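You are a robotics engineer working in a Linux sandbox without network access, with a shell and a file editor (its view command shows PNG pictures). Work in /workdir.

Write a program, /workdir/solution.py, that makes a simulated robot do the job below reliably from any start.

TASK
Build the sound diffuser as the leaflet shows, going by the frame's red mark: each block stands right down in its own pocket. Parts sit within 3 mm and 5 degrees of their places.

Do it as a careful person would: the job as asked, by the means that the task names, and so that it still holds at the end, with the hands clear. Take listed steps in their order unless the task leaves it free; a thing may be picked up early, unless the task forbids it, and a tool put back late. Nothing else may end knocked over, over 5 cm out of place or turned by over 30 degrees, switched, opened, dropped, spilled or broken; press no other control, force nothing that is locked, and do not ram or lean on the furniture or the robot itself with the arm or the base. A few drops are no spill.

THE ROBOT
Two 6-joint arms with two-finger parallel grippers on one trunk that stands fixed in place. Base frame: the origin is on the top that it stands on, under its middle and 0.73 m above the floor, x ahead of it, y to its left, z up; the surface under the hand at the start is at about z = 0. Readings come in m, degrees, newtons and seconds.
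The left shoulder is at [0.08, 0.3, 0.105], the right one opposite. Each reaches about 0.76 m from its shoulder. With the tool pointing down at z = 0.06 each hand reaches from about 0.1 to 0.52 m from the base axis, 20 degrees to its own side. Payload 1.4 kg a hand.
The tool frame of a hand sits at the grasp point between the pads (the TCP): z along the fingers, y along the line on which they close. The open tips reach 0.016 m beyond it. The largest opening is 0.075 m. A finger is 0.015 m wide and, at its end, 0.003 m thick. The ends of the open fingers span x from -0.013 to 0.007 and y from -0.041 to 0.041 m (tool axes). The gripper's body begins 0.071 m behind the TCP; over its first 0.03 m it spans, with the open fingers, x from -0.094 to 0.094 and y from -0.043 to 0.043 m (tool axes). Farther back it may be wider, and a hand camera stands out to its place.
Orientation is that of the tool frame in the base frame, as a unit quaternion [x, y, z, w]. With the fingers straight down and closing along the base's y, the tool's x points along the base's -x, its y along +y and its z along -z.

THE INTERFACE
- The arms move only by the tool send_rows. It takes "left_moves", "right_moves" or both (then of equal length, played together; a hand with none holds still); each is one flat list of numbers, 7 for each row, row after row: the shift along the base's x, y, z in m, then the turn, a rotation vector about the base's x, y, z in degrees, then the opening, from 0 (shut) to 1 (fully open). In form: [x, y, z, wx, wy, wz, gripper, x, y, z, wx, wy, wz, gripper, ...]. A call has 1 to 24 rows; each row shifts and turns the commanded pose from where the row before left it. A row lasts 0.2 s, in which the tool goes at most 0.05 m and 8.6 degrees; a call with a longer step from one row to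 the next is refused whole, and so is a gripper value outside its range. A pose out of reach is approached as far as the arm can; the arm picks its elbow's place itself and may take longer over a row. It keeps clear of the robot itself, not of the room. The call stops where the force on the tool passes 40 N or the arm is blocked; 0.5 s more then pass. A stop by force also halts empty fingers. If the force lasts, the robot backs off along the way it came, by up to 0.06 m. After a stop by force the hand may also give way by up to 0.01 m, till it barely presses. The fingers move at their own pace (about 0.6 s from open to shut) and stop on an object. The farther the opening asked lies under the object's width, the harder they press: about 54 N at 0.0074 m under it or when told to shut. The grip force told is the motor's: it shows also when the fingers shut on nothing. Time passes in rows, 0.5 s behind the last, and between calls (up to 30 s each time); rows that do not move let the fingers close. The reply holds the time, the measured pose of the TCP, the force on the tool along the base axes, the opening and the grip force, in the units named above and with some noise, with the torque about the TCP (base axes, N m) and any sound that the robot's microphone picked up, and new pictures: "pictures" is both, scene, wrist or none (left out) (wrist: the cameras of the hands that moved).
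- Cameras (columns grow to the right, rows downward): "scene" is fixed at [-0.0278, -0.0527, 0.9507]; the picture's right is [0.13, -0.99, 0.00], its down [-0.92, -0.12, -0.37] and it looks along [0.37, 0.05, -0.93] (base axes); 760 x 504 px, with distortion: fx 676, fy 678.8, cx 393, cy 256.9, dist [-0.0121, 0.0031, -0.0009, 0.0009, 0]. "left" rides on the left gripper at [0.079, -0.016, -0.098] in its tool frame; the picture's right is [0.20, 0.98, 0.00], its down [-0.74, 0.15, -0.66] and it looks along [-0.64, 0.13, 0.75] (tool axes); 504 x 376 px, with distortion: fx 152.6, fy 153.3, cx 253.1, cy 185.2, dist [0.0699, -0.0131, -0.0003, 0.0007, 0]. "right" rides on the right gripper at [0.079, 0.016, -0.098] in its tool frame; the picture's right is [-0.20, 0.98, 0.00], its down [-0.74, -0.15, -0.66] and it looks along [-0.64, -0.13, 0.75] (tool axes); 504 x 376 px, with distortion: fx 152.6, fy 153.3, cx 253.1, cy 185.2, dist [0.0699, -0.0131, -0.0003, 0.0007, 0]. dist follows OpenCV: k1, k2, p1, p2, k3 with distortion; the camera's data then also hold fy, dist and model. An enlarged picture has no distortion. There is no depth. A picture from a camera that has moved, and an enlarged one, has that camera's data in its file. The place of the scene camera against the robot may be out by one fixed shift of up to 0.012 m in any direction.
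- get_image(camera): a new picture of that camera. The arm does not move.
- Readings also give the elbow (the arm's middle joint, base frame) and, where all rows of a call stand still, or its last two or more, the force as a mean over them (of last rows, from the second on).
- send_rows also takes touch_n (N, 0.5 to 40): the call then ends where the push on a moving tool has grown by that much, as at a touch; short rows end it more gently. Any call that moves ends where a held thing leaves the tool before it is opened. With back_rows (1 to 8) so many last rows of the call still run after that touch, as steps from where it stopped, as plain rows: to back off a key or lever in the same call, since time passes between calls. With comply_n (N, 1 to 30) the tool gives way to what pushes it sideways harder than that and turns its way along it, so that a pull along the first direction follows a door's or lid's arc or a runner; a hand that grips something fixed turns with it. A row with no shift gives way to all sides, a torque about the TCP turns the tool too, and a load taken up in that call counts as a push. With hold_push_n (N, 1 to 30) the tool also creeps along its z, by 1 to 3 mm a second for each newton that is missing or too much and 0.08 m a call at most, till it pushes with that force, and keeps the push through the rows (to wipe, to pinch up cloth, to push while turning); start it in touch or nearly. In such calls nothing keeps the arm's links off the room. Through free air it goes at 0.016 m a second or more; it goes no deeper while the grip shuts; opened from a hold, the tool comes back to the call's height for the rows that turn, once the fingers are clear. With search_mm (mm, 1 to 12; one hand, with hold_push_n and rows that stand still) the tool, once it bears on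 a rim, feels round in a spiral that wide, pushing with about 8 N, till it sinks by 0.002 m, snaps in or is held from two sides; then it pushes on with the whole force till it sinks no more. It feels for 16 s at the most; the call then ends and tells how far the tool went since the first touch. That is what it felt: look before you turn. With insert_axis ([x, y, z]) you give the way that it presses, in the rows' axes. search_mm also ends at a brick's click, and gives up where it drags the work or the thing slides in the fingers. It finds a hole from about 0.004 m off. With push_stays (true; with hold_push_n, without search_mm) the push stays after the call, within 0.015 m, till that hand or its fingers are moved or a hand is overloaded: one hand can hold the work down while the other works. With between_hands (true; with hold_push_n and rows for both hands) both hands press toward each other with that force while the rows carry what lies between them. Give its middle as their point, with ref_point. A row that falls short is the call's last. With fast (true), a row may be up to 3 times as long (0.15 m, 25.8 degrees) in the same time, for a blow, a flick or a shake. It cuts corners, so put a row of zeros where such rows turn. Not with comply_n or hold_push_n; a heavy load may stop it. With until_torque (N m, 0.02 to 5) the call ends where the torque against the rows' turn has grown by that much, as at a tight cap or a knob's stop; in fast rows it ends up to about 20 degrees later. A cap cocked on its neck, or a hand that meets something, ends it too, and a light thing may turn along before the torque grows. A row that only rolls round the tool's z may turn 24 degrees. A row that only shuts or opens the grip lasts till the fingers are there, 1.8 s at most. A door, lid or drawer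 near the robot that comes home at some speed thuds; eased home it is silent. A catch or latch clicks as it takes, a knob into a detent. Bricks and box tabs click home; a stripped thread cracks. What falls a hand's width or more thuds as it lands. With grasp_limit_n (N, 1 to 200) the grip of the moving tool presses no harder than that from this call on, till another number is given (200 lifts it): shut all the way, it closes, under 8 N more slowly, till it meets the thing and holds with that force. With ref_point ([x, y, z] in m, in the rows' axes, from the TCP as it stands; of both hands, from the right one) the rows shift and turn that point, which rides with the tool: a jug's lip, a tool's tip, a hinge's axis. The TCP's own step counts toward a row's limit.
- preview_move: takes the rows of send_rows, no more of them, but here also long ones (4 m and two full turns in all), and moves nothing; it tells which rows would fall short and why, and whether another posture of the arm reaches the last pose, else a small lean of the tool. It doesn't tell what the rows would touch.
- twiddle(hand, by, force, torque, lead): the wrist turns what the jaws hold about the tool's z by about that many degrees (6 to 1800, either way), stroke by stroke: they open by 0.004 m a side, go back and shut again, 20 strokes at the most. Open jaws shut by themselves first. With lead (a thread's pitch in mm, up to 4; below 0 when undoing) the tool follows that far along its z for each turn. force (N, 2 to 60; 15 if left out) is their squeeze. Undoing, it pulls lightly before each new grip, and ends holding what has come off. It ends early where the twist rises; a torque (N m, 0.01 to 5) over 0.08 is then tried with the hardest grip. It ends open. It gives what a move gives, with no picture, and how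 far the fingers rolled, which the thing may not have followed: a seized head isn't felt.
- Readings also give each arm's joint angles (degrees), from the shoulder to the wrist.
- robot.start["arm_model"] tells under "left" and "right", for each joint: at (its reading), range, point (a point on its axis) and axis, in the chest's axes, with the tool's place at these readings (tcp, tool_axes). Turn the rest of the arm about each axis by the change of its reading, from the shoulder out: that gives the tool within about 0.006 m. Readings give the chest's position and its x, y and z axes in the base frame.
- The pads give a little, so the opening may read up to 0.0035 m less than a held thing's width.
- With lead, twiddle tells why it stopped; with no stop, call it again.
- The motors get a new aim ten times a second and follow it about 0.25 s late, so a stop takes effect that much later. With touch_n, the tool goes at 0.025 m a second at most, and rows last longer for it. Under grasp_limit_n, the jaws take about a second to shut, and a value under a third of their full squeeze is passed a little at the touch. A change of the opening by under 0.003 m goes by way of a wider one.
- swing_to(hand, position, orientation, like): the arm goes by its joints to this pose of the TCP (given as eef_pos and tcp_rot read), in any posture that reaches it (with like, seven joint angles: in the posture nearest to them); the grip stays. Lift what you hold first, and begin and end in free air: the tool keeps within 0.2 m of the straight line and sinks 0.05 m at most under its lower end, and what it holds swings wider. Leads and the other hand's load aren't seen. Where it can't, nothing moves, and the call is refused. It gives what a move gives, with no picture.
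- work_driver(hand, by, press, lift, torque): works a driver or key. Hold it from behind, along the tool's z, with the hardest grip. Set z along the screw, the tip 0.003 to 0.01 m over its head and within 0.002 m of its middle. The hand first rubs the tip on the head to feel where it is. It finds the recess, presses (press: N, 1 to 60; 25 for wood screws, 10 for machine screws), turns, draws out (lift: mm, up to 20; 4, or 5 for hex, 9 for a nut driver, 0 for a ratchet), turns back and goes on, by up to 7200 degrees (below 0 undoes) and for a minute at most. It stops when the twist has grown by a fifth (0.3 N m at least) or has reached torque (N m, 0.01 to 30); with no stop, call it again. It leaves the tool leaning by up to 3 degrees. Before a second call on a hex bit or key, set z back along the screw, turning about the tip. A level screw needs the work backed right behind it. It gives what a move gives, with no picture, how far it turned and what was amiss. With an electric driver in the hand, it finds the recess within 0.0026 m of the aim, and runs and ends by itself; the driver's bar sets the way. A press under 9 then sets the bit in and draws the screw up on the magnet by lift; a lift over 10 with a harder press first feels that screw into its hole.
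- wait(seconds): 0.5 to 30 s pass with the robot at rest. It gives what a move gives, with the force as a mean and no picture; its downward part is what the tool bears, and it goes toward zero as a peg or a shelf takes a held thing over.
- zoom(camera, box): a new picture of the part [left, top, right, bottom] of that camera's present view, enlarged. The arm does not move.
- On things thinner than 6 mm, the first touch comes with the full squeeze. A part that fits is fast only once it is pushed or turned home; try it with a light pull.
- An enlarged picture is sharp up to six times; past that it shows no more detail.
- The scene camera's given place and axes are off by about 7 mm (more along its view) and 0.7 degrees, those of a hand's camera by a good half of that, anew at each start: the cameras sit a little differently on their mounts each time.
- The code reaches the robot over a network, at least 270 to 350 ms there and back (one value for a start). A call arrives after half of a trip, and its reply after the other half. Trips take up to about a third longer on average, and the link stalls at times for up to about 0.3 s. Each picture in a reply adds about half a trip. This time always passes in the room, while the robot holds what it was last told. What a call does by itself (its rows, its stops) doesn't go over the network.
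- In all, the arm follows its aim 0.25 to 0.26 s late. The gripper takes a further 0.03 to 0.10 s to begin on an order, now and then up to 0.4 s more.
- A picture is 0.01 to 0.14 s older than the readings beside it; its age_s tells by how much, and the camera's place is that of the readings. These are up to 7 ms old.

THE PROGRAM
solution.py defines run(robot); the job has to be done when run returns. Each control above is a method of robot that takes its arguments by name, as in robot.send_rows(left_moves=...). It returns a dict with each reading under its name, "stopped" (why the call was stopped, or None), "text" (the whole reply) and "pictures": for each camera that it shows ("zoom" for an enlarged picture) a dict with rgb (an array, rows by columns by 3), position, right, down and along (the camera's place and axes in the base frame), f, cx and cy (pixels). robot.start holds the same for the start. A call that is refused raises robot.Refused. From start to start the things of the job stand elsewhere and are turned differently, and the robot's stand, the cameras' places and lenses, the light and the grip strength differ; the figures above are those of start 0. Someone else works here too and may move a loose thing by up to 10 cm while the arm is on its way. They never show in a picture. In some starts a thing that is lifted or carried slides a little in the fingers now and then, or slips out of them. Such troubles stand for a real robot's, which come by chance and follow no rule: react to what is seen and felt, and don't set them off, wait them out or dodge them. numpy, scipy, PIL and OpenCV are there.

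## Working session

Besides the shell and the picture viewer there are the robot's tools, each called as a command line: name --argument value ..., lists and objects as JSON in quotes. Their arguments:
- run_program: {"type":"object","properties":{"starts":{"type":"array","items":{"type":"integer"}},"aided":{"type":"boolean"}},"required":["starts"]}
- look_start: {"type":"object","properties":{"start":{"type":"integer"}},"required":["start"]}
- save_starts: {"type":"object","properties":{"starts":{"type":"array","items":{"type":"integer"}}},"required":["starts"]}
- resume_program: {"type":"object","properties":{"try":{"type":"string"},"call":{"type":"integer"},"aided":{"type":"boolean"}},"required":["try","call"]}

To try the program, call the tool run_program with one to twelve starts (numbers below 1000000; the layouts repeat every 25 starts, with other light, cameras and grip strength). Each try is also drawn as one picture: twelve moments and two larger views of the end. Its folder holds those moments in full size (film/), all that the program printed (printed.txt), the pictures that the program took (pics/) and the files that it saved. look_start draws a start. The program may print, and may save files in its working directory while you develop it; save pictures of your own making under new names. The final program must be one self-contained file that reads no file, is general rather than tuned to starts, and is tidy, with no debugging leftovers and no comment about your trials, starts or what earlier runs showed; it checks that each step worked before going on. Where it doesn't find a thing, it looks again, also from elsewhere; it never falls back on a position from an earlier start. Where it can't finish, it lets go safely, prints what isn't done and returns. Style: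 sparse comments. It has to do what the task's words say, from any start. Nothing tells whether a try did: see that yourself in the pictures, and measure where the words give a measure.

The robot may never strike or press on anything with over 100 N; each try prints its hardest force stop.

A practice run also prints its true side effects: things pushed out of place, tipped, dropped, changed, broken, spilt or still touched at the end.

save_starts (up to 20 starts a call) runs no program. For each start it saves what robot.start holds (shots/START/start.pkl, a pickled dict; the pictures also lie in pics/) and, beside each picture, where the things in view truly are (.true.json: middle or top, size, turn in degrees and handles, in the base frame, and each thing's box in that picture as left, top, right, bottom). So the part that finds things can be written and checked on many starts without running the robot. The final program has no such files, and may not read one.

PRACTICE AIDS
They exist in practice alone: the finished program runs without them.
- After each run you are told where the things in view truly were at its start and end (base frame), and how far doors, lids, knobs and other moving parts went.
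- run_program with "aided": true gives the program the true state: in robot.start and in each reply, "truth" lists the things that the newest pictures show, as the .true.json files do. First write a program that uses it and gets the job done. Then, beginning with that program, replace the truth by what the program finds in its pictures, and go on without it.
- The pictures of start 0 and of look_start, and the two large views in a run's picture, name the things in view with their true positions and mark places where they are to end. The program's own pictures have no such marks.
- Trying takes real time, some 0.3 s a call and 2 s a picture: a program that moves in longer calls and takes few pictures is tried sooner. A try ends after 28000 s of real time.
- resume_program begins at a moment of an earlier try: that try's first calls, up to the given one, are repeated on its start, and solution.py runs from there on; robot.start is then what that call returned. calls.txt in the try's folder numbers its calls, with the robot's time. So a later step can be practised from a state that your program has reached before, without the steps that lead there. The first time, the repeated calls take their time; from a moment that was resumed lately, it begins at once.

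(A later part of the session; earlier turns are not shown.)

```bash
cd /workdir && cat src/move.py src/world.py
```

```text
# ---------------------------------------------------------------- the robot

class Arms:
    """Sends moves, takes pictures and keeps the readings."""

    def __init__(self, robot, world):
        self.robot, self.world = robot, world
        self.grip = {h: OPENING for h in HANDS}
        self.reply = robot.start

    def call(self, control, **arguments):
        try:
            return getattr(self.robot, control)(**arguments)
        except self.robot.Refused as why:
            raise Trouble(f"refused: {why}")

    def note(self, reply):
        self.reply = reply
        for h in HANDS:
            self.world.reading[h] = read_pose(reply, h)

    def gap(self, hand):
        return self.reply[hand + "_finger_gap"]

    def q(self, hand):
        return self.world.kin[hand].inverse(self.world.reading[hand])

    def rows(self, hand, poses):
        rows = []
        for last, T in zip(poses, poses[1:]):
            rows += [*(T[:3, 3] - last[:3, 3]), *(rotvec(T[:3, :3] @ last[:3, :3].T) / RAD), self.grip[hand] / OPENING]
        return {hand + "_moves": [float(v) for v in rows]}

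    def send(self, hand, poses, **options):
        """Makes the steps between the motor poses, a row each. Returns why it stopped early, or None."""
        for k in range(0, len(poses) - 1, 24):
            self.note(self.call("send_rows", **self.rows(hand, poses[k:k + 25]), **options))
            why = self.reply["stopped"] or next((s for s in SHORTFALLS if s in self.reply["text"]), None)
            if why:
                return why
        return None

    def allows(self, hand, column):
        """Whether the controller would let the hand down the column, even a little nearer to the shoulder."""
        kin = self.world.kin[hand]
        nearer = turns(Z, column[0][0]) @ [-0.003, 0, -0.002]
        poses = [*kin.forward(np.linspace(self.q(hand), column[-1], 8)), *(shifted(kin.forward(q), nearer) for q in column[::-1])]
        text = self.call("preview_move", **self.rows(hand, poses))["text"]
        short = re.search(r"fall short: rows?([\d, ]+)", text)
        # An arm that is in the way now will be parked before this one moves.
        if not short or "other arm" in text and not self.world.parked(OTHER[hand]):
            return True
        return all(int(row) < 8 for row in re.findall(r"\d+", short[1]))

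    def follow(self, hand, legs, step=0.04):
        """Goes along the legs of a route, with a short rest at the end of each. False if the arm falls short."""
        poses = [self.world.reading[hand]]
        for leg in legs:
            if len(leg) > 1:
                poses += thin([poses[-1], *self.world.kin[hand].forward(np.array(leg[1:]))], step)[1:]
                poses.append(poses[-1])
        why = self.send(hand, poses)
        if why and why not in SHORTFALLS:
            raise Trouble(why)
        return not why

    def steer(self, hand, T, step=0.015, **options):
        """One straight move toward the true tool pose T."""
        return self.send(hand, thin([self.world.reading[hand], self.world.motor_pose(hand, T)], step), **options)

    def rest(self, hand, **options):
        return self.send(hand, [self.world.reading[hand]] * 3, **options)

    def set_gap(self, hand, gap):
        self.grip[hand] = gap
        self.rest(hand)

    def scene(self):
        return Picture(self.call("get_image", camera="scene")["pictures"]["scene"], "scene", self.world.tint["scene"])

    def look(self, hand, pts):
        """An enlarged picture of the points from the hand's camera."""
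        w, lens = self.world, self.robot.start["pictures"][hand]
        c = apply(inv(w.tool(hand) @ w.mounted(hand)), pts)
        size = np.array(lens["rgb"].shape[1::-1])
        px = np.clip(c[:, :2] / np.maximum(c[:, 2:], 0.02) * lens["f"] + [lens["cx"], lens["cy"]], 0, size)
        half = size * np.clip((np.ptp(px, axis=0) / size).max(), 0.2, 0.8) / 2
        middle = np.clip((px.min(0) + px.max(0)) / 2, half, size - half)
        box = [int(v) for v in np.r_[middle - half, middle + half]]
        pic = self.call("zoom", camera=hand, box=box)["pictures"]["zoom"]
        w.reading[hand] = camera_pose(pic) @ inv(w.eye[hand])
        w.new_posture(hand)
        return self.wrap(pic, hand)

    def wrap(self, pic, hand):
        w = self.world
        picture = Picture(pic, hand, w.tint[hand], w.reading[hand], inv(w.mounted(hand)), self.gap(hand))
        picture.T = w.camera(picture)
        return picture


SHORTFALLS = ("out of reach", "robot's body")


def thin(poses, step):
    """As few rows as keep close to the poses and within a row's limits."""
    dense = poses[:1]
    for T in poses[1:]:
        shift, turn = apart(dense[-1], T)
        n = int(max(shift / step, turn / (7.5 * RAD))) + 1
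        dense += [blend(dense[-1], T, (k + 1) / n) for k in range(n)]
    rows, i = dense[:1], 0
    while i < len(dense) - 1:
        j = i + 1
        while j < len(dense) - 1:
            shift, turn = apart(dense[i], dense[j + 1])
            bow = apart(blend(dense[i], dense[j + 1], 0.5), blend(dense[(i + j + 1) // 2], dense[(i + j + 2) // 2], 0.5))
            if shift > step or turn > 7.5 * RAD or bow[0] > 0.003 or bow[1] > 1 * RAD:
                break
            j += 1
        rows.append(dense[j])
        i = j
    return rows


# ---------------------------------------------------------------- what is known

SLACK, IN_POCKET = spread(0.25, 0.9), spread([0.2, 0.2, 1], [0.5, 0.5, 0.2])
PARK = {"left": np.array([15, -15, 85, 80, 0, 0]) * RAD, "right": np.array([-15, -15, 85, 80, 0, 0]) * RAD}
SURE, SEEN, GONE, MARGIN = 0.75, 0.45, 0.3, 0.08
HERE = np.eye(4)


class Trouble(Exception):
    """A step did not work out; the work goes on from a fresh look."""


class Thing:
    """T is the pose in the axes of the parent: the room, a hand's name or the frame."""

    def __init__(self, kind, index):
        self.kind, self.index = kind, index
        self.T, self.parent, self.pocket = HERE, None, None
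        self.known = False
        self.score = self.failures = self.misses = 0


class World:
    """A Kalman filter over the arms' and cameras' errors and the poses of all things."""

    def __init__(self, start):
        self.kin = {h: Kinematics(start["arm_model"][h], np.array(start["chest position"])) for h in HANDS}
        self.reading = {h: read_pose(start, h) for h in HANDS}
        self.eye = {h: inv(self.reading[h]) @ camera_pose(start["pictures"][h]) for h in HANDS}
        self.tint = {camera: table_tint(pic["rgb"]) for camera, pic in start["pictures"].items()}
        self.size = 0
        self.joints, self.base, self.mount, self.slack = ({h: self.claim(n) for h in HANDS} for n in (5, 6, 6, 6))
        self.mount["scene"] = self.claim(6)
        self.frame = Thing(FRAME, self.claim(6))
        self.blocks = [Thing(kind, self.claim(6)) for kind in range(4) for _ in range(4)]
        self.fingers = {h: Thing(FINGERS, self.claim(6)) for h in HANDS}
        self.leaflets, self.zones = [], []
        self.sightings, self.mishaps = {h: 0 for h in HANDS}, {h: [] for h in HANDS}
        self.x, self.P = np.zeros(self.size), np.zeros((self.size, self.size))
        self.restart(self.mount["scene"], spread(0.8, 10))
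        for h in HANDS:
            self.restart(self.joints[h], np.array([0.5, 0.7, 2.5, 2.5, 2.2]) * RAD)
            self.restart(self.base[h], spread(0.8, [9, 7, 6]))
            self.restart(self.mount[h], spread(0.45, [3, 3, 5]))
            self.set(self.fingers[h], np.eye(4), spread(0.4, 0.5), h)

    def claim(self, n):
        self.size += n
        return np.arange(self.size - n, self.size)

    def restart(self, index, sigma):
        self.P[index], self.P[:, index] = 0, 0
        self.P[index, index] = np.square(sigma)

    def loosen(self, thing, sigma):
        self.P[thing.index, thing.index] += np.square(sigma)

    def set(self, thing, T, sigma, parent=None, pocket=None):
        thing.T, thing.parent, thing.known, thing.pocket = T, parent, True, pocket
        self.x[thing.index] = 0
        self.restart(thing.index, sigma)

    def forget(self, thing):
        """Its last place is kept as a hint for the search."""
        self.set(thing, self.pose(thing), spread(0, 0))
        thing.known = False

    def things(self):
        return [t for t in [self.frame] + self.blocks if t.known]

    def load(self, hand):
        return next((b for b in self.blocks if b.parent == hand), None)

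    def parked(self, hand):
        return apart(self.reading[hand], self.kin[hand].forward(PARK[hand]))[0] < 0.03

    def calibrated(self, hand):
        return self.sightings[hand] >= 2

    def foot(self, hand):
        return np.r_[self.kin[hand].base, 0]

    def stand(self, hand):
        return nudged(np.eye(4), self.x[self.base[hand]], self.foot(hand))

    def tool_at(self, hand, q):
        """The true pose of the tool at these motor angles."""
        return self.stand(hand) @ self.kin[hand].forward(q + np.r_[0, self.x[self.joints[hand]]])

    def angles(self, hand, T, room=2 * RAD):
        """The motor angles that bring the tool to T, or None."""
        kin = self.kin[hand]
        q = kin.inverse(inv(self.stand(hand)) @ T)
        q[1:] -= self.x[self.joints[hand]]
        return q if kin.room(q) >= room else None

    def tool(self, hand, reading=None):
        q = self.kin[hand].inverse(self.reading[hand] if reading is None else reading)
        return nudged(self.tool_at(hand, q), self.x[self.slack[hand]])

    def motor_pose(self, hand, T):
        """The reading at which the tool would truly be at T, near the present posture."""
        q = self.angles(hand, nudged(T, -self.x[self.slack[hand]]), -RAD)
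        if q is None:
            raise Trouble("out of reach")
        return self.kin[hand].forward(q)

    def mounted(self, hand):
        return self.eye[hand] @ nudged(np.eye(4), self.x[self.mount[hand]])

    def camera(self, pic):
        if pic.camera == "scene":
            return nudged(pic.told, self.x[self.mount["scene"]])
        return self.tool(pic.camera, pic.reading) @ self.mounted(pic.camera)

    def local(self, thing):
        return nudged(thing.T, self.x[thing.index])

    def pose(self, thing):
        if thing.parent is None:
            return self.local(thing)
        return (self.tool(thing.parent) if thing.parent in HANDS else self.pose(thing.parent)) @ self.local(thing)

    def depends(self, item):
        """The entries of the state that a hand, the scene camera or a thing hangs on."""
        if item is None:
            return np.zeros(0, int)
        if item in HANDS:
            return np.r_[self.joints[item], self.base[item], self.slack[item], self.mount[item]]
        return self.mount[item] if item == "scene" else np.r_[item.index, self.depends(item.parent)]

    def solids(self, without=()):
        return ([(FINE[t.kind].boxes, self.pose(t)) for t in self.things() if t not in without]
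                + [(LEAFLET[None], T) for T in self.leaflets])

    def corners(self, block):
        return apply(self.pose(block), CORNERS * FINE[block.kind].bounds[1])

    def level(self, block):
        return np.abs(self.pose(block)[Z, :3]).max() > 0.99

    def rests(self, kind, T):
        """Whether a block could be at T: in touch with something, but not sunk into it."""
        solids = self.solids()

        def room(pts):
            return min(pts[:, Z].min(), *(box_distance(pts[:, None], S, boxes.transpose(1, 0, 2)).min()
                                          for boxes, S in solids))

        return room(apply(T, np.r_[0.75 * block_points(kind), [[0, 0, 0]]])) > 0 and room(apply(T, block_points(kind))) < 0.007

    def vacant(self, kind):
        taken = [b.pocket for b in self.blocks]
        return [(r, c) for r in range(4) for c in range(4) if PATTERN[r][c] == kind and (r, c) not in taken]

    def stands_in(self, block, pocket):
        T = inv(self.pose(self.frame) @ pocket_pose(*pocket)) @ self.pose(block)
        return np.linalg.norm(T[:2, 3]) < 0.008 and -0.012 < T[Z, 3] < 0.006 and abs(T[2, 2]) > math.cos(9 * RAD)

    def count_in(self, block):
        """Takes a block that is found in a pocket of its kind as placed."""
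        for pocket in self.vacant(block.kind) * (block.pocket is None):
            if self.stands_in(block, pocket):
                self.set(block, pocket_pose(*pocket), IN_POCKET, self.frame, pocket)

    def new_posture(self, hand):
        """Forgets the play that the joints had at the last posture."""
        self.x[self.slack[hand]] = 0
        self.restart(self.slack[hand], SLACK)

    def link(self, pic, thing):
        """How the thing seems to turn and shift in the picture with each entry of the state."""
        T, A = self.pose(thing), np.zeros((6, self.size))
        for i in np.union1d(self.depends(pic.camera), self.depends(thing)):
            self.x[i] += 1e-6
            S = pic.T @ inv(self.camera(pic)) @ self.pose(thing)
            self.x[i] -= 1e-6
            D = S[:3, :3] @ T[:3, :3].T
            A[:, i] = np.r_[D[2, 1], D[0, 2], D[1, 0], S[:3, 3] - T[:3, 3]] / 1e-6
        return A

    def trial(self, pic, thing, P, solids):
        """The score, the share in view, and the state and its doubt after a fit that starts from the doubt P."""
        held, before = thing.parent == pic.camera, self.x.copy()
        for _ in range(2):
            T, A = self.pose(thing), self.link(pic, thing)
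            doubt = A @ P @ A.T + 1e-12 * np.eye(6)
            agreement, nudge, H, pull = pic.fit(thing.kind, T, doubt, solids, held)
            score, shown = pic.judge(thing.kind, nudged(T, nudge), solids, held)
            gain = P @ A.T @ np.linalg.inv(np.eye(6) + H @ doubt)
            self.x = self.x + gain @ pull
            pic.T = self.camera(pic)
            if score < GONE or np.abs(nudge / spread(1, 5)).max() < 1:
                break
        x, self.x, P = self.x, before, P - gain @ H @ A @ P
        pic.T = self.camera(pic)
        return agreement, score, shown, x, (P + P.T) / 2

    def sight(self, pic, thing, upsets=(), least=SEEN):
        """Fits the thing to the picture and learns from it; upsets tell how far it may have been shifted.
        True if it is seen, False if it is not there, None if the picture cannot tell."""
        solids = [] if thing.kind == FINGERS else self.solids([thing])
        pic.T, thing.score = self.camera(pic), 0
        glimpse = 0.08 if thing is self.frame else 0.15
        if pic.judge(thing.kind, self.pose(thing), solids, thing.parent == pic.camera)[1] < glimpse:
            return None
        best = self.trial(pic, thing, self.P, solids)
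        for upset in upsets:
            if best[0] < SURE:
                P = self.P.copy()
                P[thing.index, thing.index] += np.square(upset)
                other = self.trial(pic, thing, P, solids)
                if other[0] > best[0] + MARGIN and other[1] > max(least + MARGIN, best[1] - 0.02) and other[2] > 0.25:
                    best = other
        _, thing.score, shown, x, P = best
        if thing.score < least or shown < glimpse:
            return False if thing.score < GONE and shown > 0.6 else None
        self.x, self.P = x, P
        pic.T = self.camera(pic)
        return True


def read_pose(reply, hand):
    return pose(Rotation.from_quat(reply[hand + "_tcp_rot"]).as_matrix(), reply[hand + "_eef_pos"])
```

```bash
cd /workdir && cat src/kin.py src/model.py src/debug.py; cat dev.py; cat build.sh tro.sh t72.py t69.py
```

```text
import itertools
import math
import re

import cv2
import numpy as np
from scipy.spatial import KDTree
from scipy.spatial.transform import Rotation

RAD = math.pi / 180
HANDS = ("left", "right")
OTHER = dict(left="right", right="left")
X, Y, Z = range(3)
RANDOM = np.random.default_rng(0)


# ---------------------------------------------------------------- poses

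def pose(R=None, p=(0, 0, 0)):
    R, p = np.eye(3) if R is None else R, np.asarray(p)
    T = np.zeros((R.shape[:-2] or p.shape[:-1]) + (4, 4))
    T[..., :3, :3], T[..., :3, 3], T[..., 3, 3] = R, p, 1
    return T


def inv(T):
    return pose(T[:3, :3].T, -T[:3, :3].T @ T[:3, 3])


def apply(T, pts):
    return np.asarray(pts) @ T[:3, :3].T + T[:3, 3]


def rot(v):
    return cv2.Rodrigues(np.asarray(v, float))[0]


def rotvec(R):
    v = np.array([R[2, 1] - R[1, 2], R[0, 2] - R[2, 0], R[1, 0] - R[0, 1]]) / 2
    sine, cosine = np.linalg.norm(v), (R[0, 0] + R[1, 1] + R[2, 2] - 1) / 2
    if cosine < -0.9:
        return Rotation.from_matrix(R[:3, :3]).as_rotvec()
    return v * math.atan2(sine, cosine) / max(sine, 1e-15)


def turns(axis, angle):
    """Rotations about the x, y or z axis, for one angle or an array of them."""
    i, j = (axis + 1) % 3, (axis + 2) % 3
    R = np.zeros(np.shape(angle) + (3, 3))
    R[..., axis, axis] = 1
    R[..., i, i] = R[..., j, j] = np.cos(angle)
    R[..., j, i] = np.sin(angle)
    R[..., i, j] = -R[..., j, i]
    return R


def shifted(T, d):
    return pose(T[:3, :3], T[:3, 3] + d)


def nudged(T, x, about=None):
    """T turned by x[:3] about its own origin, or the given point, and shifted by x[3:]."""
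    about = T[:3, 3] if about is None else about
    R = rot(x[:3])
    return pose(R @ T[:3, :3], R @ (T[:3, 3] - about) + about + x[3:])


def nudge_all(T, xs):
    out = np.tile(T, (len(xs), 1, 1))
    out[:, :3, :3] = Rotation.from_rotvec(xs[:, :3]).as_matrix() @ T[:3, :3]
    out[:, :3, 3] += xs[:, 3:]
    return out


def yaw_of(T):
    return math.atan2(T[1, 0], T[0, 0])


def wrap(a, period=2 * math.pi):
    return (a + period / 2) % period - period / 2


def tool_axes(yaw, lean):
    """Fingers down, closing across the heading yaw, the tips leaning ahead by lean."""
    return turns(Z, yaw) @ turns(Y, math.pi - lean)


def blend(A, B, t):
    return pose(rot(t * rotvec(B[:3, :3] @ A[:3, :3].T)) @ A[:3, :3], A[:3, 3] + t * (B[:3, 3] - A[:3, 3]))


def apart(A, B):
    return np.linalg.norm(A[:3, 3] - B[:3, 3]), np.linalg.norm(rotvec(A[:3, :3] @ B[:3, :3].T))


# ---------------------------------------------------------------- arm kinematics

class Kinematics:
    """Joints: base yaw, three pitches, the wrist's side tilt and its roll."""
    LOW = np.array([-140, -88, 2, -88, -88, -118]) * RAD
    HIGH = np.array([140, 118, 175, 88, 88, 118]) * RAD

    def __init__(self, model, chest):
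        pts = np.array(model["point"]) + chest
        at = np.array(model["at"]) * RAD
        axes = np.array(model["tool_axes"])
        self.base = pts[0, :2]
        self.offset = np.linalg.norm(pts[1, :2] - self.base)
        self.height = pts[1, 2]
        self.upper = np.linalg.norm(pts[3] - pts[1])
        fore = pts[4] - pts[3]
        self.fore = np.linalg.norm(fore)
        self.bend = math.acos(fore[2] / self.fore) - at[1] - at[3]
        side = np.array(model["axis"][5])
        wrist = pts[5] + side * ((pts[6] - pts[5]) @ side)
        self.neck = np.linalg.norm(wrist - pts[4])
        self.tcp = axes @ (np.array(model["tcp"]) + chest - wrist) * [1, 0, 1]

    def links(self, q):
        """Shoulder, elbow, the forearm's end and the wrist's centre."""
        angles = np.cumsum(q[..., :4] * [0, 1, 1, 1], -1) + [0, 0, self.bend, 0]
        lengths = np.array([0, self.upper, self.fore, self.neck])
        r = self.offset + np.cumsum(lengths * np.sin(angles), -1)
        z = self.height + np.cumsum(lengths * np.cos(angles), -1)
        return np.stack([self.base[0] + r * np.cos(q[..., :1]), self.base[1] + r * np.sin(q[..., :1]), z], -1)

    def forward(self, q):
        R = turns(Z, q[..., 0]) @ turns(Y, q[..., 1:4].sum(-1)) @ turns(X, q[..., 4]) @ turns(Z, q[..., 5])
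        return pose(R, self.links(q)[..., 3, :] + R @ self.tcp)

    def inverse(self, T):
        """Out of reach, the elbow comes out straight."""
        R = T[:3, :3]
        w = T[:3, 3] - R @ self.tcp
        dx, dy = w[0] - self.base[0], w[1] - self.base[1]
        yaw = math.atan2(dy, dx)
        M = turns(Z, -yaw) @ R
        pitch = math.atan2(M[0, 2], M[2, 2]) % (2 * math.pi)
        r = math.hypot(dx, dy) - self.offset - self.neck * math.sin(pitch)
        z = w[2] - self.height - self.neck * math.cos(pitch)
        c = (r * r + z * z - self.upper ** 2 - self.fore ** 2) / (2 * self.upper * self.fore)
        c = min(1, max(-1, c))
        elbow = math.acos(c)
        lift = math.atan2(r, z) - math.atan2(self.fore * math.sin(elbow), self.upper + self.fore * c)
        elbow -= self.bend
        return np.array([yaw, lift, elbow, pitch - lift - elbow,
                         -math.asin(min(1, max(-1, M[1, 2]))), math.atan2(M[1, 0], M[1, 1])])

    def room(self, q):
        """The least room that any joint has left; the elbow is kept from straightening."""
        return min((q - self.LOW).min(), (self.HIGH - q).min(), q[2] + self.bend - 12 * RAD)


# ---------------------------------------------------------------- the parts

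SIDE, ROUNDING = 0.042, 0.0015
LENGTHS = (0.030, 0.055, 0.080, 0.105)
NAMES = ("short", "medium", "long", "extra long")
CREAM, TEAL, ORANGE, BROWN, BLACK, RED, STRIP, PAPER, TABLE = range(9)
# The leaflet's view from above: the far row first, left to right, the red mark nearest.
PATTERN = ((ORANGE, CREAM, BROWN, TEAL),
           (BROWN, TEAL, ORANGE, CREAM),
           (CREAM, BROWN, TEAL, ORANGE),
           (TEAL, ORANGE, CREAM, BROWN))
PITCH, WALL, INNER, OUTER = 0.0465, 0.003, 0.0915, 0.1035
FLOOR, STRIP_TOP, RIM, MARK = 0.018, 0.0315, 0.032, 0.0465
AXES = np.eye(3)


class Shape:
    """Solid boxes, and points on edges and faces with the colour that each should show."""

    def __init__(self, boxes, edges, faces):
        self.boxes = np.array(boxes, float)
        self.at, self.along, self.n1, self.n2, self.colour, self.crease, self.line = map(np.array, zip(*edges))
        self.face_at, self.face_normal, self.face_colour = map(np.array, zip(*faces))
        self.points = np.r_[self.at, self.face_at]
        self.share = 1 / np.bincount(self.line)[self.line]
        self.bounds = np.array([self.boxes[:, 0].min(0), self.boxes[:, 1].max(0)])
        self.radius = np.linalg.norm(self.boxes, axis=2).max()


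def block_shape(kind, spacing, spots):
    half = np.array([SIDE, SIDE, LENGTHS[kind]]) / 2
    edges, faces, line = [], [], 0
    for k in range(3):
        a, b = AXES[k - 1], AXES[k - 2]
        n = max(2, round(2 * half[k] / spacing))
        for s, t in ((1, 1), (1, -1), (-1, 1), (-1, -1)):
            line += 1
            for u in (np.arange(n) + 0.5) / n * 2 - 1:
                edges.append(((s * a + t * b + 0.9 * u * AXES[k]) * half, AXES[k], s * a, t * b, kind, True, line))
        faces += [((s * a + t * b + side * AXES[k]) * half, side * AXES[k], kind)
                  for s in spots for t in spots for side in (1, -1)]
    return Shape([[-half, half]], edges, faces)


def frame_shape(per_pocket):
    """The origin is on the table under the middle; the red mark is on the -x side."""
    up = AXES[2]
    boxes, edges, faces, line = [[[-OUTER, -OUTER, 0], [OUTER, OUTER, FLOOR]]], [], [], 0
    steps = ((np.arange(per_pocket) + 0.5) / per_pocket - 0.5) * 0.8
    spots = [(j - 1.5 + t) * PITCH for j in range(4) for t in steps]
    for a, b in ((AXES[0], AXES[1]), (AXES[1], AXES[0])):
        for k in (-1, 0, 1):
            middle, half = a * k * PITCH, a * WALL / 2 + b * INNER
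            boxes.append([middle - half, middle + half + up * STRIP_TOP])
            for s in (1, -1):
                for z, n2 in ((STRIP_TOP, up), (FLOOR, -up)):
                    line += 1
                    edges += [(middle + a * s * WALL / 2 + b * t + up * z, b, a * s, n2, STRIP, False, line)
                              for t in spots]
        for s in (1, -1):
            middle, half = a * s * (INNER + OUTER) / 2, a * (OUTER - INNER) / 2 + b * OUTER
            boxes.append([middle - half, middle + half + up * RIM])
            line += 2
            for t in spots:
                marked = a[0] * s < 0 and abs(t) < MARK
                edges.append((a * s * OUTER + b * t + up * RIM, b, a * s, up, RED if marked else BLACK, False, line))
                edges.append((a * s * OUTER + b * t, b, a * s, -up, BLACK, False, line - 1))
                faces.append((middle + b * t + up * RIM, up, RED if marked else BLACK))
    faces += [(np.array([(i - 1.5) * PITCH, (j - 1.5) * PITCH, FLOOR]), up, BLACK)
              for i in range(4) for j in range(4)]
    return Shape(boxes, edges, faces)


# A leaflet and its stand: x out of its back, z up its face from the middle of its lower edge.
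LEAFLET, LEAFLET_LEAN = np.array([[0, -0.21, 0], [0.15, 0.21, 0.297]]), 30 * RAD


def pocket_pose(row, col):
    """Where the block of this pocket stands, in the frame's axes."""
    return pose(None, [(1.5 - row) * PITCH, (1.5 - col) * PITCH, FLOOR + LENGTHS[PATTERN[row][col]] / 2])


def hidden_by(boxes, T, eye, pts):
    """Which points have one of the boxes between them and the eye."""
    p = (pts - T[:3, 3]) @ T[:3, :3]
    ray = (eye - T[:3, 3]) @ T[:3, :3] - p
    ray = np.where(np.abs(ray) < 1e-9, 1e-9, ray)[:, None]
    a = (boxes[:, 0] + 2e-4 - p[:, None]) / ray
    b = (boxes[:, 1] - 2e-4 - p[:, None]) / ray
    enter, leave = np.minimum(a, b).max(2), np.maximum(a, b).min(2)
    return ((enter < leave) & (leave > 0) & (enter < 1)).any(1)


# ---------------------------------------------------------------- the hand's shape, in tool axes

OPENING, FINGER_BACK = 0.075, 0.007
# A finger's cross-sections in mm: z, the edge that faces away from the camera, the thickness.
FINGER = np.array([[16, -7.2, 2.1], [8, -14.4, 3.8], [0, -20.8, 4.6], [-10, -27.3, 6.3], [-20, -33.9, 10.2],
                   [-30, -41.2, 14.5], [-40, -62, 18], [-56, -99, 24], [-71, -99, 24]]) / 1000


def finger_corners(gap, side):
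    return np.array([[x, side * (gap / 2 + y), z] for z, front, thick in FINGER
                     for x in (front, FINGER_BACK) for y in (0, thick)])


def fingers_shape():
    """The outline of the open fingers as the hand's camera sees them."""
    x, y, z = AXES
    edges, faces = [], []
    for side in (1, -1):
        corners = finger_corners(OPENING + 0.001, side).reshape(-1, 4, 3)[:6]
        for line, (nodes, out) in enumerate(((corners[:, 0], -side * y), (corners[:, 3], side * y))):
            for a, b in zip(nodes, nodes[1:]):
                edges += [(a + t * (b - a), (b - a) / np.linalg.norm(b - a), x - z + out, z - x + out, BLACK, False,
                           3 * (side + 1) + line) for t in (0.17, 0.5, 0.83)]
        edges += [(corners[0, 2:].mean(0), y, x, z - x / 2, BLACK, False, 3 * (side + 1) + 2)] * 2
        faces += [((c[0] + c[3]) / 2, x, BLACK) for c in corners[1:]]
    return Shape([[-0.04 * np.ones(3), -0.04 * np.ones(3)]], edges, faces)


FRAME, FINGERS = 4, 5
FINE = [block_shape(k, 0.004, (-0.8, -0.3, 0.3, 0.8)) for k in range(4)] + [frame_shape(5), fingers_shape()]
COARSE = [block_shape(k, 0.012, (-0.55, 0.55)) for k in range(4)] + [frame_shape(2), fingers_shape()]


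def hand_points(hand, gap):
    """Points on the hand's skin, each with a radius."""
    pts = []
    for z in (0.016, 0.01, 0.004, -0.003, -0.01, -0.018, -0.026, -0.034, -0.042, -0.049, -0.056, -0.07):
        front, thick = (np.interp(-z, -FINGER[:, 0], FINGER[:, k]) for k in (1, 2))
        for x in np.linspace(front, FINGER_BACK, 2 if z > -0.02 else 3 if z > -0.05 else 6):
            pts += [(x, s * (gap / 2 + y), z, 0) for s in (1, -1) for y in (0, thick + 0.001)]
    pts += [(x, y, -0.083, 0.012) for x in (-0.086, -0.058, -0.031, -0.004) for y in (-0.033, 0, 0.033)]
    pts += [(-0.05, 0, -0.105, 0.042), (-0.044, 0, -0.145, 0.034)]
    y = -0.018 if hand == "left" else 0.018
    pts += [(0.089, y, -0.109, 0.018)] + [(0.089 - t, y * (1 - 7 * t), -0.109 - 0.13 * t, 0.008) for t in (0.03, 0.06)]
    return np.array(pts)


def block_points(kind):
    half = np.array([SIDE, SIDE, LENGTHS[kind]]) / 2
    return np.r_[COARSE[kind].at, CORNERS * half]


def box_distance(pts, T, box):
    """Signed distances of points from a box."""
    d = np.abs((pts - T[:3, 3]) @ T[:3, :3] - (box[0] + box[1]) / 2) - (box[1] - box[0]) / 2
    return np.sqrt((np.maximum(d, 0) ** 2).sum(-1)) + np.minimum(d.max(-1), 0)


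# ---- dev only
import pickle as _pk, time as _tm, traceback as _tb, copy as _cp
_LOG = []; _TXT = []; _run = run; _print = print
def print(*a): say('PRINT', *a)
def say(*a): _TXT.append(' '.join(str(x) for x in a))
def _r(v, k=1000, n=1): return np.round(np.asarray(v) * k, n).tolist()
def _wrap(cls, name, after=None, before=None):
    f = getattr(cls, name)
    def g(self, *a, **k):
        if before: before(self, *a, **k)
        try: r = f(self, *a, **k)
        except Trouble as e:
            if not getattr(e, 'said', 0): say('!! Trouble in', name, e); e.said = 1
            raise
        if after: after(self, r, *a, **k)
        return r
    setattr(cls, name, g)
class _Spy:
    def __init__(s, r): s.r = r; s.start = r.start; s.Refused = r.Refused; s.n = 0; s.truth = None; s.time = 0
    def __getattr__(s, name):
        def f(**k):
            r = getattr(s.r, name)(**k); s.n += 1; s.time = r.get('time', s.time)
            if r.get('truth'): s.truth = r['truth']
            d = {a: b for a, b in r.items() if a != 'pictures'}
            for c, p in (r.get('pictures') or {}).items():
                d['pic'] = dict(p, rgb=cv2.imencode('.jpg', np.ascontiguousarray(p['rgb']), [cv2.IMWRITE_JPEG_QUALITY, 97, cv2.IMWRITE_JPEG_SAMPLING_FACTOR, cv2.IMWRITE_JPEG_SAMPLING_FACTOR_444])[1])
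            _LOG.append(('call', s.n, name, k, d))
            return r
        return f
def _name(w, t): return 'frame' if t is w.frame else 'fingers' if t.kind == FINGERS else f'b{w.blocks.index(t)}'
def _snap(w): return dict(x=w.x.copy(), P=w.P.astype('f4'), things=[(t.T, 'frame' if t.parent is w.frame else t.parent, t.known, t.pocket) for t in [w.frame] + w.blocks], leaflets=list(w.leaflets), zones=list(w.zones), reading=dict(w.reading), sightings=dict(w.sightings))
_S = {}
def _b_sight(w, pic, t, *a, **k): _S['trials'] = []; _S['rel'] = inv(w.camera(pic)) @ w.pose(t)
def _a_sight(w, r, pic, t, *a, **k):
    C = w.camera(pic); T = w.pose(t); B = C @ _S['rel']
    if r is False or t.parent in HANDS or t is w.frame or (r and (t.score < .6 or apart(T, B)[0] > .0025)): say('      see', _name(w, t), r, *_S['trials'], _r(T[:3, 3] - B[:3, 3]), _r(rotvec(T[:3, :3] @ B[:3, :3].T), 1 / RAD))
_wrap(World, 'sight', _a_sight, _b_sight)
def _foot(w):
    for b in w.blocks:
        if b.known and b.parent in HANDS and w.frame.known:
            T = inv(w.pose(w.frame)) @ w.pose(b); p = apply(T, [0, 0, -np.sign(T[2, 2]) * LENGTHS[b.kind] / 2])
            if np.abs(p[:2]).max() < .1: return f'foot {_r([wrap(p[0] - PITCH / 2, PITCH), wrap(p[1] - PITCH / 2, PITCH), p[2] - FLOOR], n=2)} tilt {_r(T[:2, 2], 1 / RAD)} yaw {wrap(yaw_of(T), math.pi / 2) / RAD:.1f}'
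    return ''
def _a_send(a, r, hand, poses, **k):
    kin = a.world.kin[hand]; qa = kin.inverse(poses[-1])
    _LOG.append(('send', a.robot.n, hand, qa, a.q(hand), r))
    say(f'  #{a.robot.n} t{a.robot.time:.0f}', hand[0], len(poses), k or '', 'TOUCH' if r and 'changed by as much' in r else (r or '')[:110], 'tcp', _r(a.world.tool(hand)[:3, 3], n=0), 'miss', _r(a.world.reading[hand][:3, 3] - poses[-1][:3, 3]), 'F', a.reply[hand + '_ft_force'], 'gap', a.gap(hand), _foot(a.world))
_wrap(Arms, 'send', _a_send)
def _a_look(a, r, hand, pts):
    _LOG.append(('look', a.robot.n, hand, _snap(a.world), a.gap(hand))); say(f'  #{a.robot.n} look', hand[0], 'f', round(r.f), 'drift', _r(a.world.reading[hand][:3, 3] - read_pose(a.reply, hand)[:3, 3]))
_wrap(Arms, 'look', _a_look)
def _b_pick(j, hand, s, *a):
    _LOG.append(('pick', j.arms.robot.n, hand, _snap(j.world)))
    say('PICK', hand, _name(j.world, s.anchor), _r(s.pose(j.world)[:3, 3], n=0), 'lean', round(math.degrees(math.atan2(s.hold[0, 2], -s.hold[2, 2]))), 'q', _r(s.q, 1 / RAD, 0), 'cost', round(s.cost, 1), f'cpu {_tm.process_time():.0f}')
_wrap(Job, 'pick', None, _b_pick)
def _a_slide(j, r, hand, s, e):
    say('SLID', s.anchor.known, _r(j.world.pose(s.anchor)[:3, 3], n=0))
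_wrap(Job, 'slide', _a_slide, lambda j, hand, s, e: (_b_pick(j, hand, s), say('SLIDE to', _r(e.pose(j.world)[:3, 3], n=0))))
_wrap(Job, 'place', None, lambda j, hand, s, *a: say('PLACE', s.pocket or _r(s.pose(j.world)[:3, 3], n=0), 'q', _r(s.q, 1 / RAD, 0), 'cost', round(s.cost, 1)))
_wrap(Job, 'sight_load', lambda j, r, hand, *a: say('    =>', _foot(j.world), 'held', _r(j.world.local(j.world.load(hand))[:3, 3])))
def _a_seated(w, r, b, pocket):
    T = inv(w.pose(w.frame) @ pocket_pose(*pocket)) @ w.pose(b)
    if np.linalg.norm(T[:2, 3]) < .02: say('SEATED', _name(w, b), r, _r(T[:3, 3]), _r(T[:2, 2], 1 / RAD))
_wrap(World, 'stands_in', _a_seated)
def _a_trial(w, r, *a): _S['trials'].append(f'{r[0]:.2f}/{r[1]:.2f}')
_wrap(World, 'trial', _a_trial)
class _Late(Exception): pass
_T0 = _tm.time(); _LIMIT = 1800
def _b_step(j):
    if _tm.time() - _T0 > _LIMIT: raise _Late()
_wrap(Job, 'step', None, _b_step)
def _b_detour(j, blocks):
    _LOG.append(('detour', j.arms.robot.n, None, _snap(j.world), j.spots, j.bare)); say('DETOUR', [(_name(j.world, b), _r(j.world.pose(b)[:3, 3], n=0)) for b in blocks])
_wrap(Job, 'detour', lambda j, r, *a: say('   detour', r and _name(j.world, r[1].anchor)), _b_detour)
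_wrap(Lookout, 'search', None, lambda j, pics, near=None, *a: say('SEARCH', near))
_wrap(Lookout, 'find_frame', None, lambda j, *a: say('FIND FRAME', a))
_wrap(World, 'forget', None, lambda w, t: say('FORGET', _name(w, t), _r(w.pose(t)[:3, 3], n=0)))
_wrap(Lookout, 'find_blocks', lambda j, r, *a, **k: say('FOUND', sum(b.known for b in j.world.blocks), 'faint', _r(r, n=0), 'leaflets', [_r(T[:2, 3], n=0) for T in j.world.leaflets]))
_wrap(Lookout, 'travel')
_init = Lookout.__init__
def _i(s, r): _init(s, r); _S['job'] = s
Lookout.__init__ = _i
def run(robot):
    spy = _Spy(robot); t = _tm.time()
    try: _run(spy)
    except Exception: say(_tb.format_exc()); _print(_tb.format_exc()[-200:])
    w = _S['job'].world
    _LOG.append(('end', spy.n, None, _snap(w)))
    _print('seated', sum(bool(b.pocket) for b in w.blocks), 'calls', spy.n, 'sim', spy.time, 'real', round(_tm.time() - t), 'cpu', round(_tm.process_time()), 'troubles', [l[6:60] for l in _TXT if l.startswith('PRINT') and 'sixteen' not in l][:5])
    open('log.txt', 'w').write('\n'.join(_TXT) + '\n')
    _pk.dump((robot.start, _LOG), open('log.pkl', 'wb'))
# dev: everything but the job
import pickle, json, time, glob, sys
for _f in ('kin','model','see','world','find','plan','move','job'): exec(compile(open(f'/workdir/src/{_f}.py').read(),_f,'exec'))
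np.set_printoptions(precision=3,suppress=True,linewidth=220)
KN={'short block':0,'medium block':1,'long block':2,'extra long block':3,'diffuser frame':4}
def bodies_of(things):
    return [(KN[t['name']],pose(turns(Z,(t['yaw']+90)*RAD),[*t['centre'][:2],0 if 'frame' in t['name'] else t['centre'][2]])) for t in things if t['name'] in KN]
def montage(ims,cols,path,scale=1.0):
    h=max(i.shape[0] for i in ims); w=max(i.shape[1] for i in ims)
    M=np.zeros(((len(ims)+cols-1)//cols*h,cols*w,3),np.uint8)
    for k,i in enumerate(ims): M[k//cols*h:k//cols*h+i.shape[0],k%cols*w:k%cols*w+i.shape[1]]=i
    if scale!=1: M=cv2.resize(M,None,fx=scale,fy=scale,interpolation=cv2.INTER_AREA)
    cv2.imwrite(path,M[...,::-1])
def draw(P,bodies,z=1,mask=True):
    im=cv2.resize(P.rgb,None,fx=z,fy=z,interpolation=cv2.INTER_CUBIC)
    if mask: cv2.drawContours(im,cv2.findContours(cv2.resize(P.usable.astype('u1'),None,fx=z,fy=z),cv2.RETR_LIST,cv2.CHAIN_APPROX_NONE)[0],-1,(255,0,255),1)
    sol=[(FINE[k].boxes,T) for k,T in bodies]
    for k,T in bodies:
        pts=apply(T,FINE[k].at); px,d=P.project(pts[P.unhidden(pts,sol)])
        for u in px[(d>.02)&(np.abs(px).max(1)<2000)]: cv2.circle(im,tuple(int(v) for v in ((u+.5)*z-.5)*16),10,(0,255,0) if k<5 else (0,0,255),-1,cv2.LINE_AA,4)
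    return im
def mkpic(w,h,p,reading,gap):
    return Picture(p,h,w.tint[h]) if h=='scene' else Picture(p,h,w.tint[h],reading,inv(w.mounted(h)),gap)
def load_run(name):
    st,L=pickle.load(open(f'/workdir/runs/{name}/log.pkl','rb'))
    return st,L
def restore(st,snap):
    w=World(st); w.x=snap['x'].copy(); w.P=snap['P'].astype(float); w.P=(w.P+w.P.T)/2; w.leaflets=snap['leaflets']; w.zones=snap['zones']; w.reading=dict(snap['reading']); w.sightings=dict(snap['sightings'])
    for t,(T,par,known,pocket) in zip([w.frame]+w.blocks,snap['things']):
        t.T,t.parent,t.known,t.pocket=T,w.frame if par=='frame' else par,known,pocket
    return w
def rawpic(L,n):
    p=dict([l for l in L if l[0]=='call' and l[1]==n][0][4]['pic']); p['rgb']=cv2.imdecode(p['rgb'],1); return p
def at_look(st,L,n):
    l=[l for l in L if l[0]=='look' and l[1]==n][0]; w=restore(st,l[3]); P=mkpic(w,l[2],rawpic(L,n),w.reading[l[2]],l[4]); P.T=w.camera(P); return w,P
def bodies(w): return [(t.kind,w.pose(t)) for t in w.things()]
def truth0(st,L):
    tr={}
    for t in st.get('truth') or []: tr[(t['name'],*np.round(t['centre'],2))]=t
    for l in L:
        if l[0]=='pick': break
        if l[0]=='call':
            for t in l[4].get('truth') or []: tr[(t['name'],*np.round(t['centre'],2))]=t
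    return bodies_of(tr.values())
def job_at(name,k=-1,tag='detour'):
    st,L=load_run(name); l=[l for l in L if l[0]==tag][k]; w=restore(st,l[3])
    j=Job.__new__(Job); j.world=w; j.eyes=[]
    d=[l for l in L if l[0]=='detour']
    if d: j.spots,j.bare=d[0][4],d[0][5]
    class A:
        world=w
        def allows(s,h,c): return Planner(w,h,OPEN_GAP).own_room(np.array(c)).min()>0
        def q(s,h): return w.kin[h].inverse(w.reading[h])
    j.arms=A(); return j,w,st,L
def top(w,extra=(),c=(.35,.0),s=900,n=700):
    im=np.full((n,n,3),255,np.uint8)
    def P(p): return np.c_[n/2-(p[:,1]-c[1])*s,n/2-(p[:,0]-c[0])*s].astype(np.int32)
    cols=[(220,200,120),(0,140,140),(230,110,20),(90,50,20),(60,60,60)]
    for T,b in [(T,LEAFLET) for T in w.leaflets]:
        q=apply(T,(b[0]+b[1])/2+CORNERS*(b[1]-b[0])/2); cv2.polylines(im,[cv2.convexHull(P(q[q[:,2]>-.01]))],1,(150,150,255),1)
    for t in w.things():
        b=FINE[t.kind].bounds; cv2.fillConvexPoly(im,cv2.convexHull(P(apply(w.pose(t),(b[0]+b[1])/2+CORNERS*(b[1]-b[0])/2))),cols[t.kind])
    for h in HANDS: cv2.circle(im,tuple(P(w.foot(h)[None])[0].tolist()),int(.036*s),(0,0,0),1)
    for pts in extra:
        for u,z in zip(P(pts),pts[:,2]): cv2.circle(im,tuple(u.tolist()),1,(255,int(np.clip(z*1500,0,255)),255) if z>.04 else (255,0,0),-1)
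    return im
#!/bin/bash
cd /workdir
cat src/{kin,model,see,world,find,plan,move,job}.py > solution.py
[ "$1" = final ] || cat src/debug.py >> solution.py
python3 -c "import ast;ast.parse(open('/workdir/solution.py').read())" && wc -l solution.py
#!/bin/bash
for d in runs/$1_start*; do echo "== $d: $(grep -c '^PICK' $d/log.txt) picks, $(grep -c "'touch_n': 8" $d/log.txt) descents; $(grep '^PRINT' $d/log.txt | cut -c7-90 | sed 's/row [0-9]* ([a-z]* hand)//; s/the block //' | sort | uniq -c | sort -rn | awk '{$1=$1};1' | tr '\n' ';')"; done
exec(open('dev.py').read())
ims=[]
for name in sys.argv[1:]:
    name,_,k0=name.partition(':')
    j,w,st,L=job_at(name,int(k0 or 0))
    for h in HANDS: w.reading[h]=w.kin[h].forward(PARK[h])
    for k in range(9):
        t=time.time(); m=j.choose()
        if not m: print(name,'none',round(time.time()-t)); break
        h,a,e=m; b=a.anchor; slide=e.hold is not a.hold
        print(name,h,f'b{w.blocks.index(b)}',(w.pose(b)[:3,3]*1000).round(),'->',e.pocket or (e.pose(w)[:3,3]*1000).round(),f'SLIDE {a.gap} cost {a.cost:.1f} tcp {(a.tool(w)[:3,3]*1000).round()}' if slide else '',(a.q/RAD).round(),'z',a.tool(w)[:3,2].round(2),'room',Planner(w,h,a.gap,None,[b]).clearance([a.q]).round(3),round(time.time()-t,1),'s')
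        if slide and not a.gap:
            im=top(w,[apply(a.tool(w),hand_points(h,0)[:,:3]),w.corners(b)+e.pose(w)[:3,3]-w.pose(b)[:3,3]],c=w.pose(b)[:2,3]-[.04,0],s=1400,n=400); cv2.putText(im,name,(5,20),0,.6,(0,0,0),2); ims.append(im)
        if e.pocket: break
        w.set(b,e.pose(w),spread(1,1))
if ims: montage(ims,4,'m.png',.75)
exec(open('dev.py').read())
st,L=load_run(sys.argv[1]); last=set()
for l in L:
    if l[0]=='call':
        for t in l[4].get('truth') or []:
            c=np.array(t['centre'])
            if t['name']==sys.argv[2] and eval(sys.argv[3]):
                k=tuple(np.round(c*1000).tolist())
                if k not in last: last.add(k); print(l[1],k,t.get('size'),t.get('yaw'))
```

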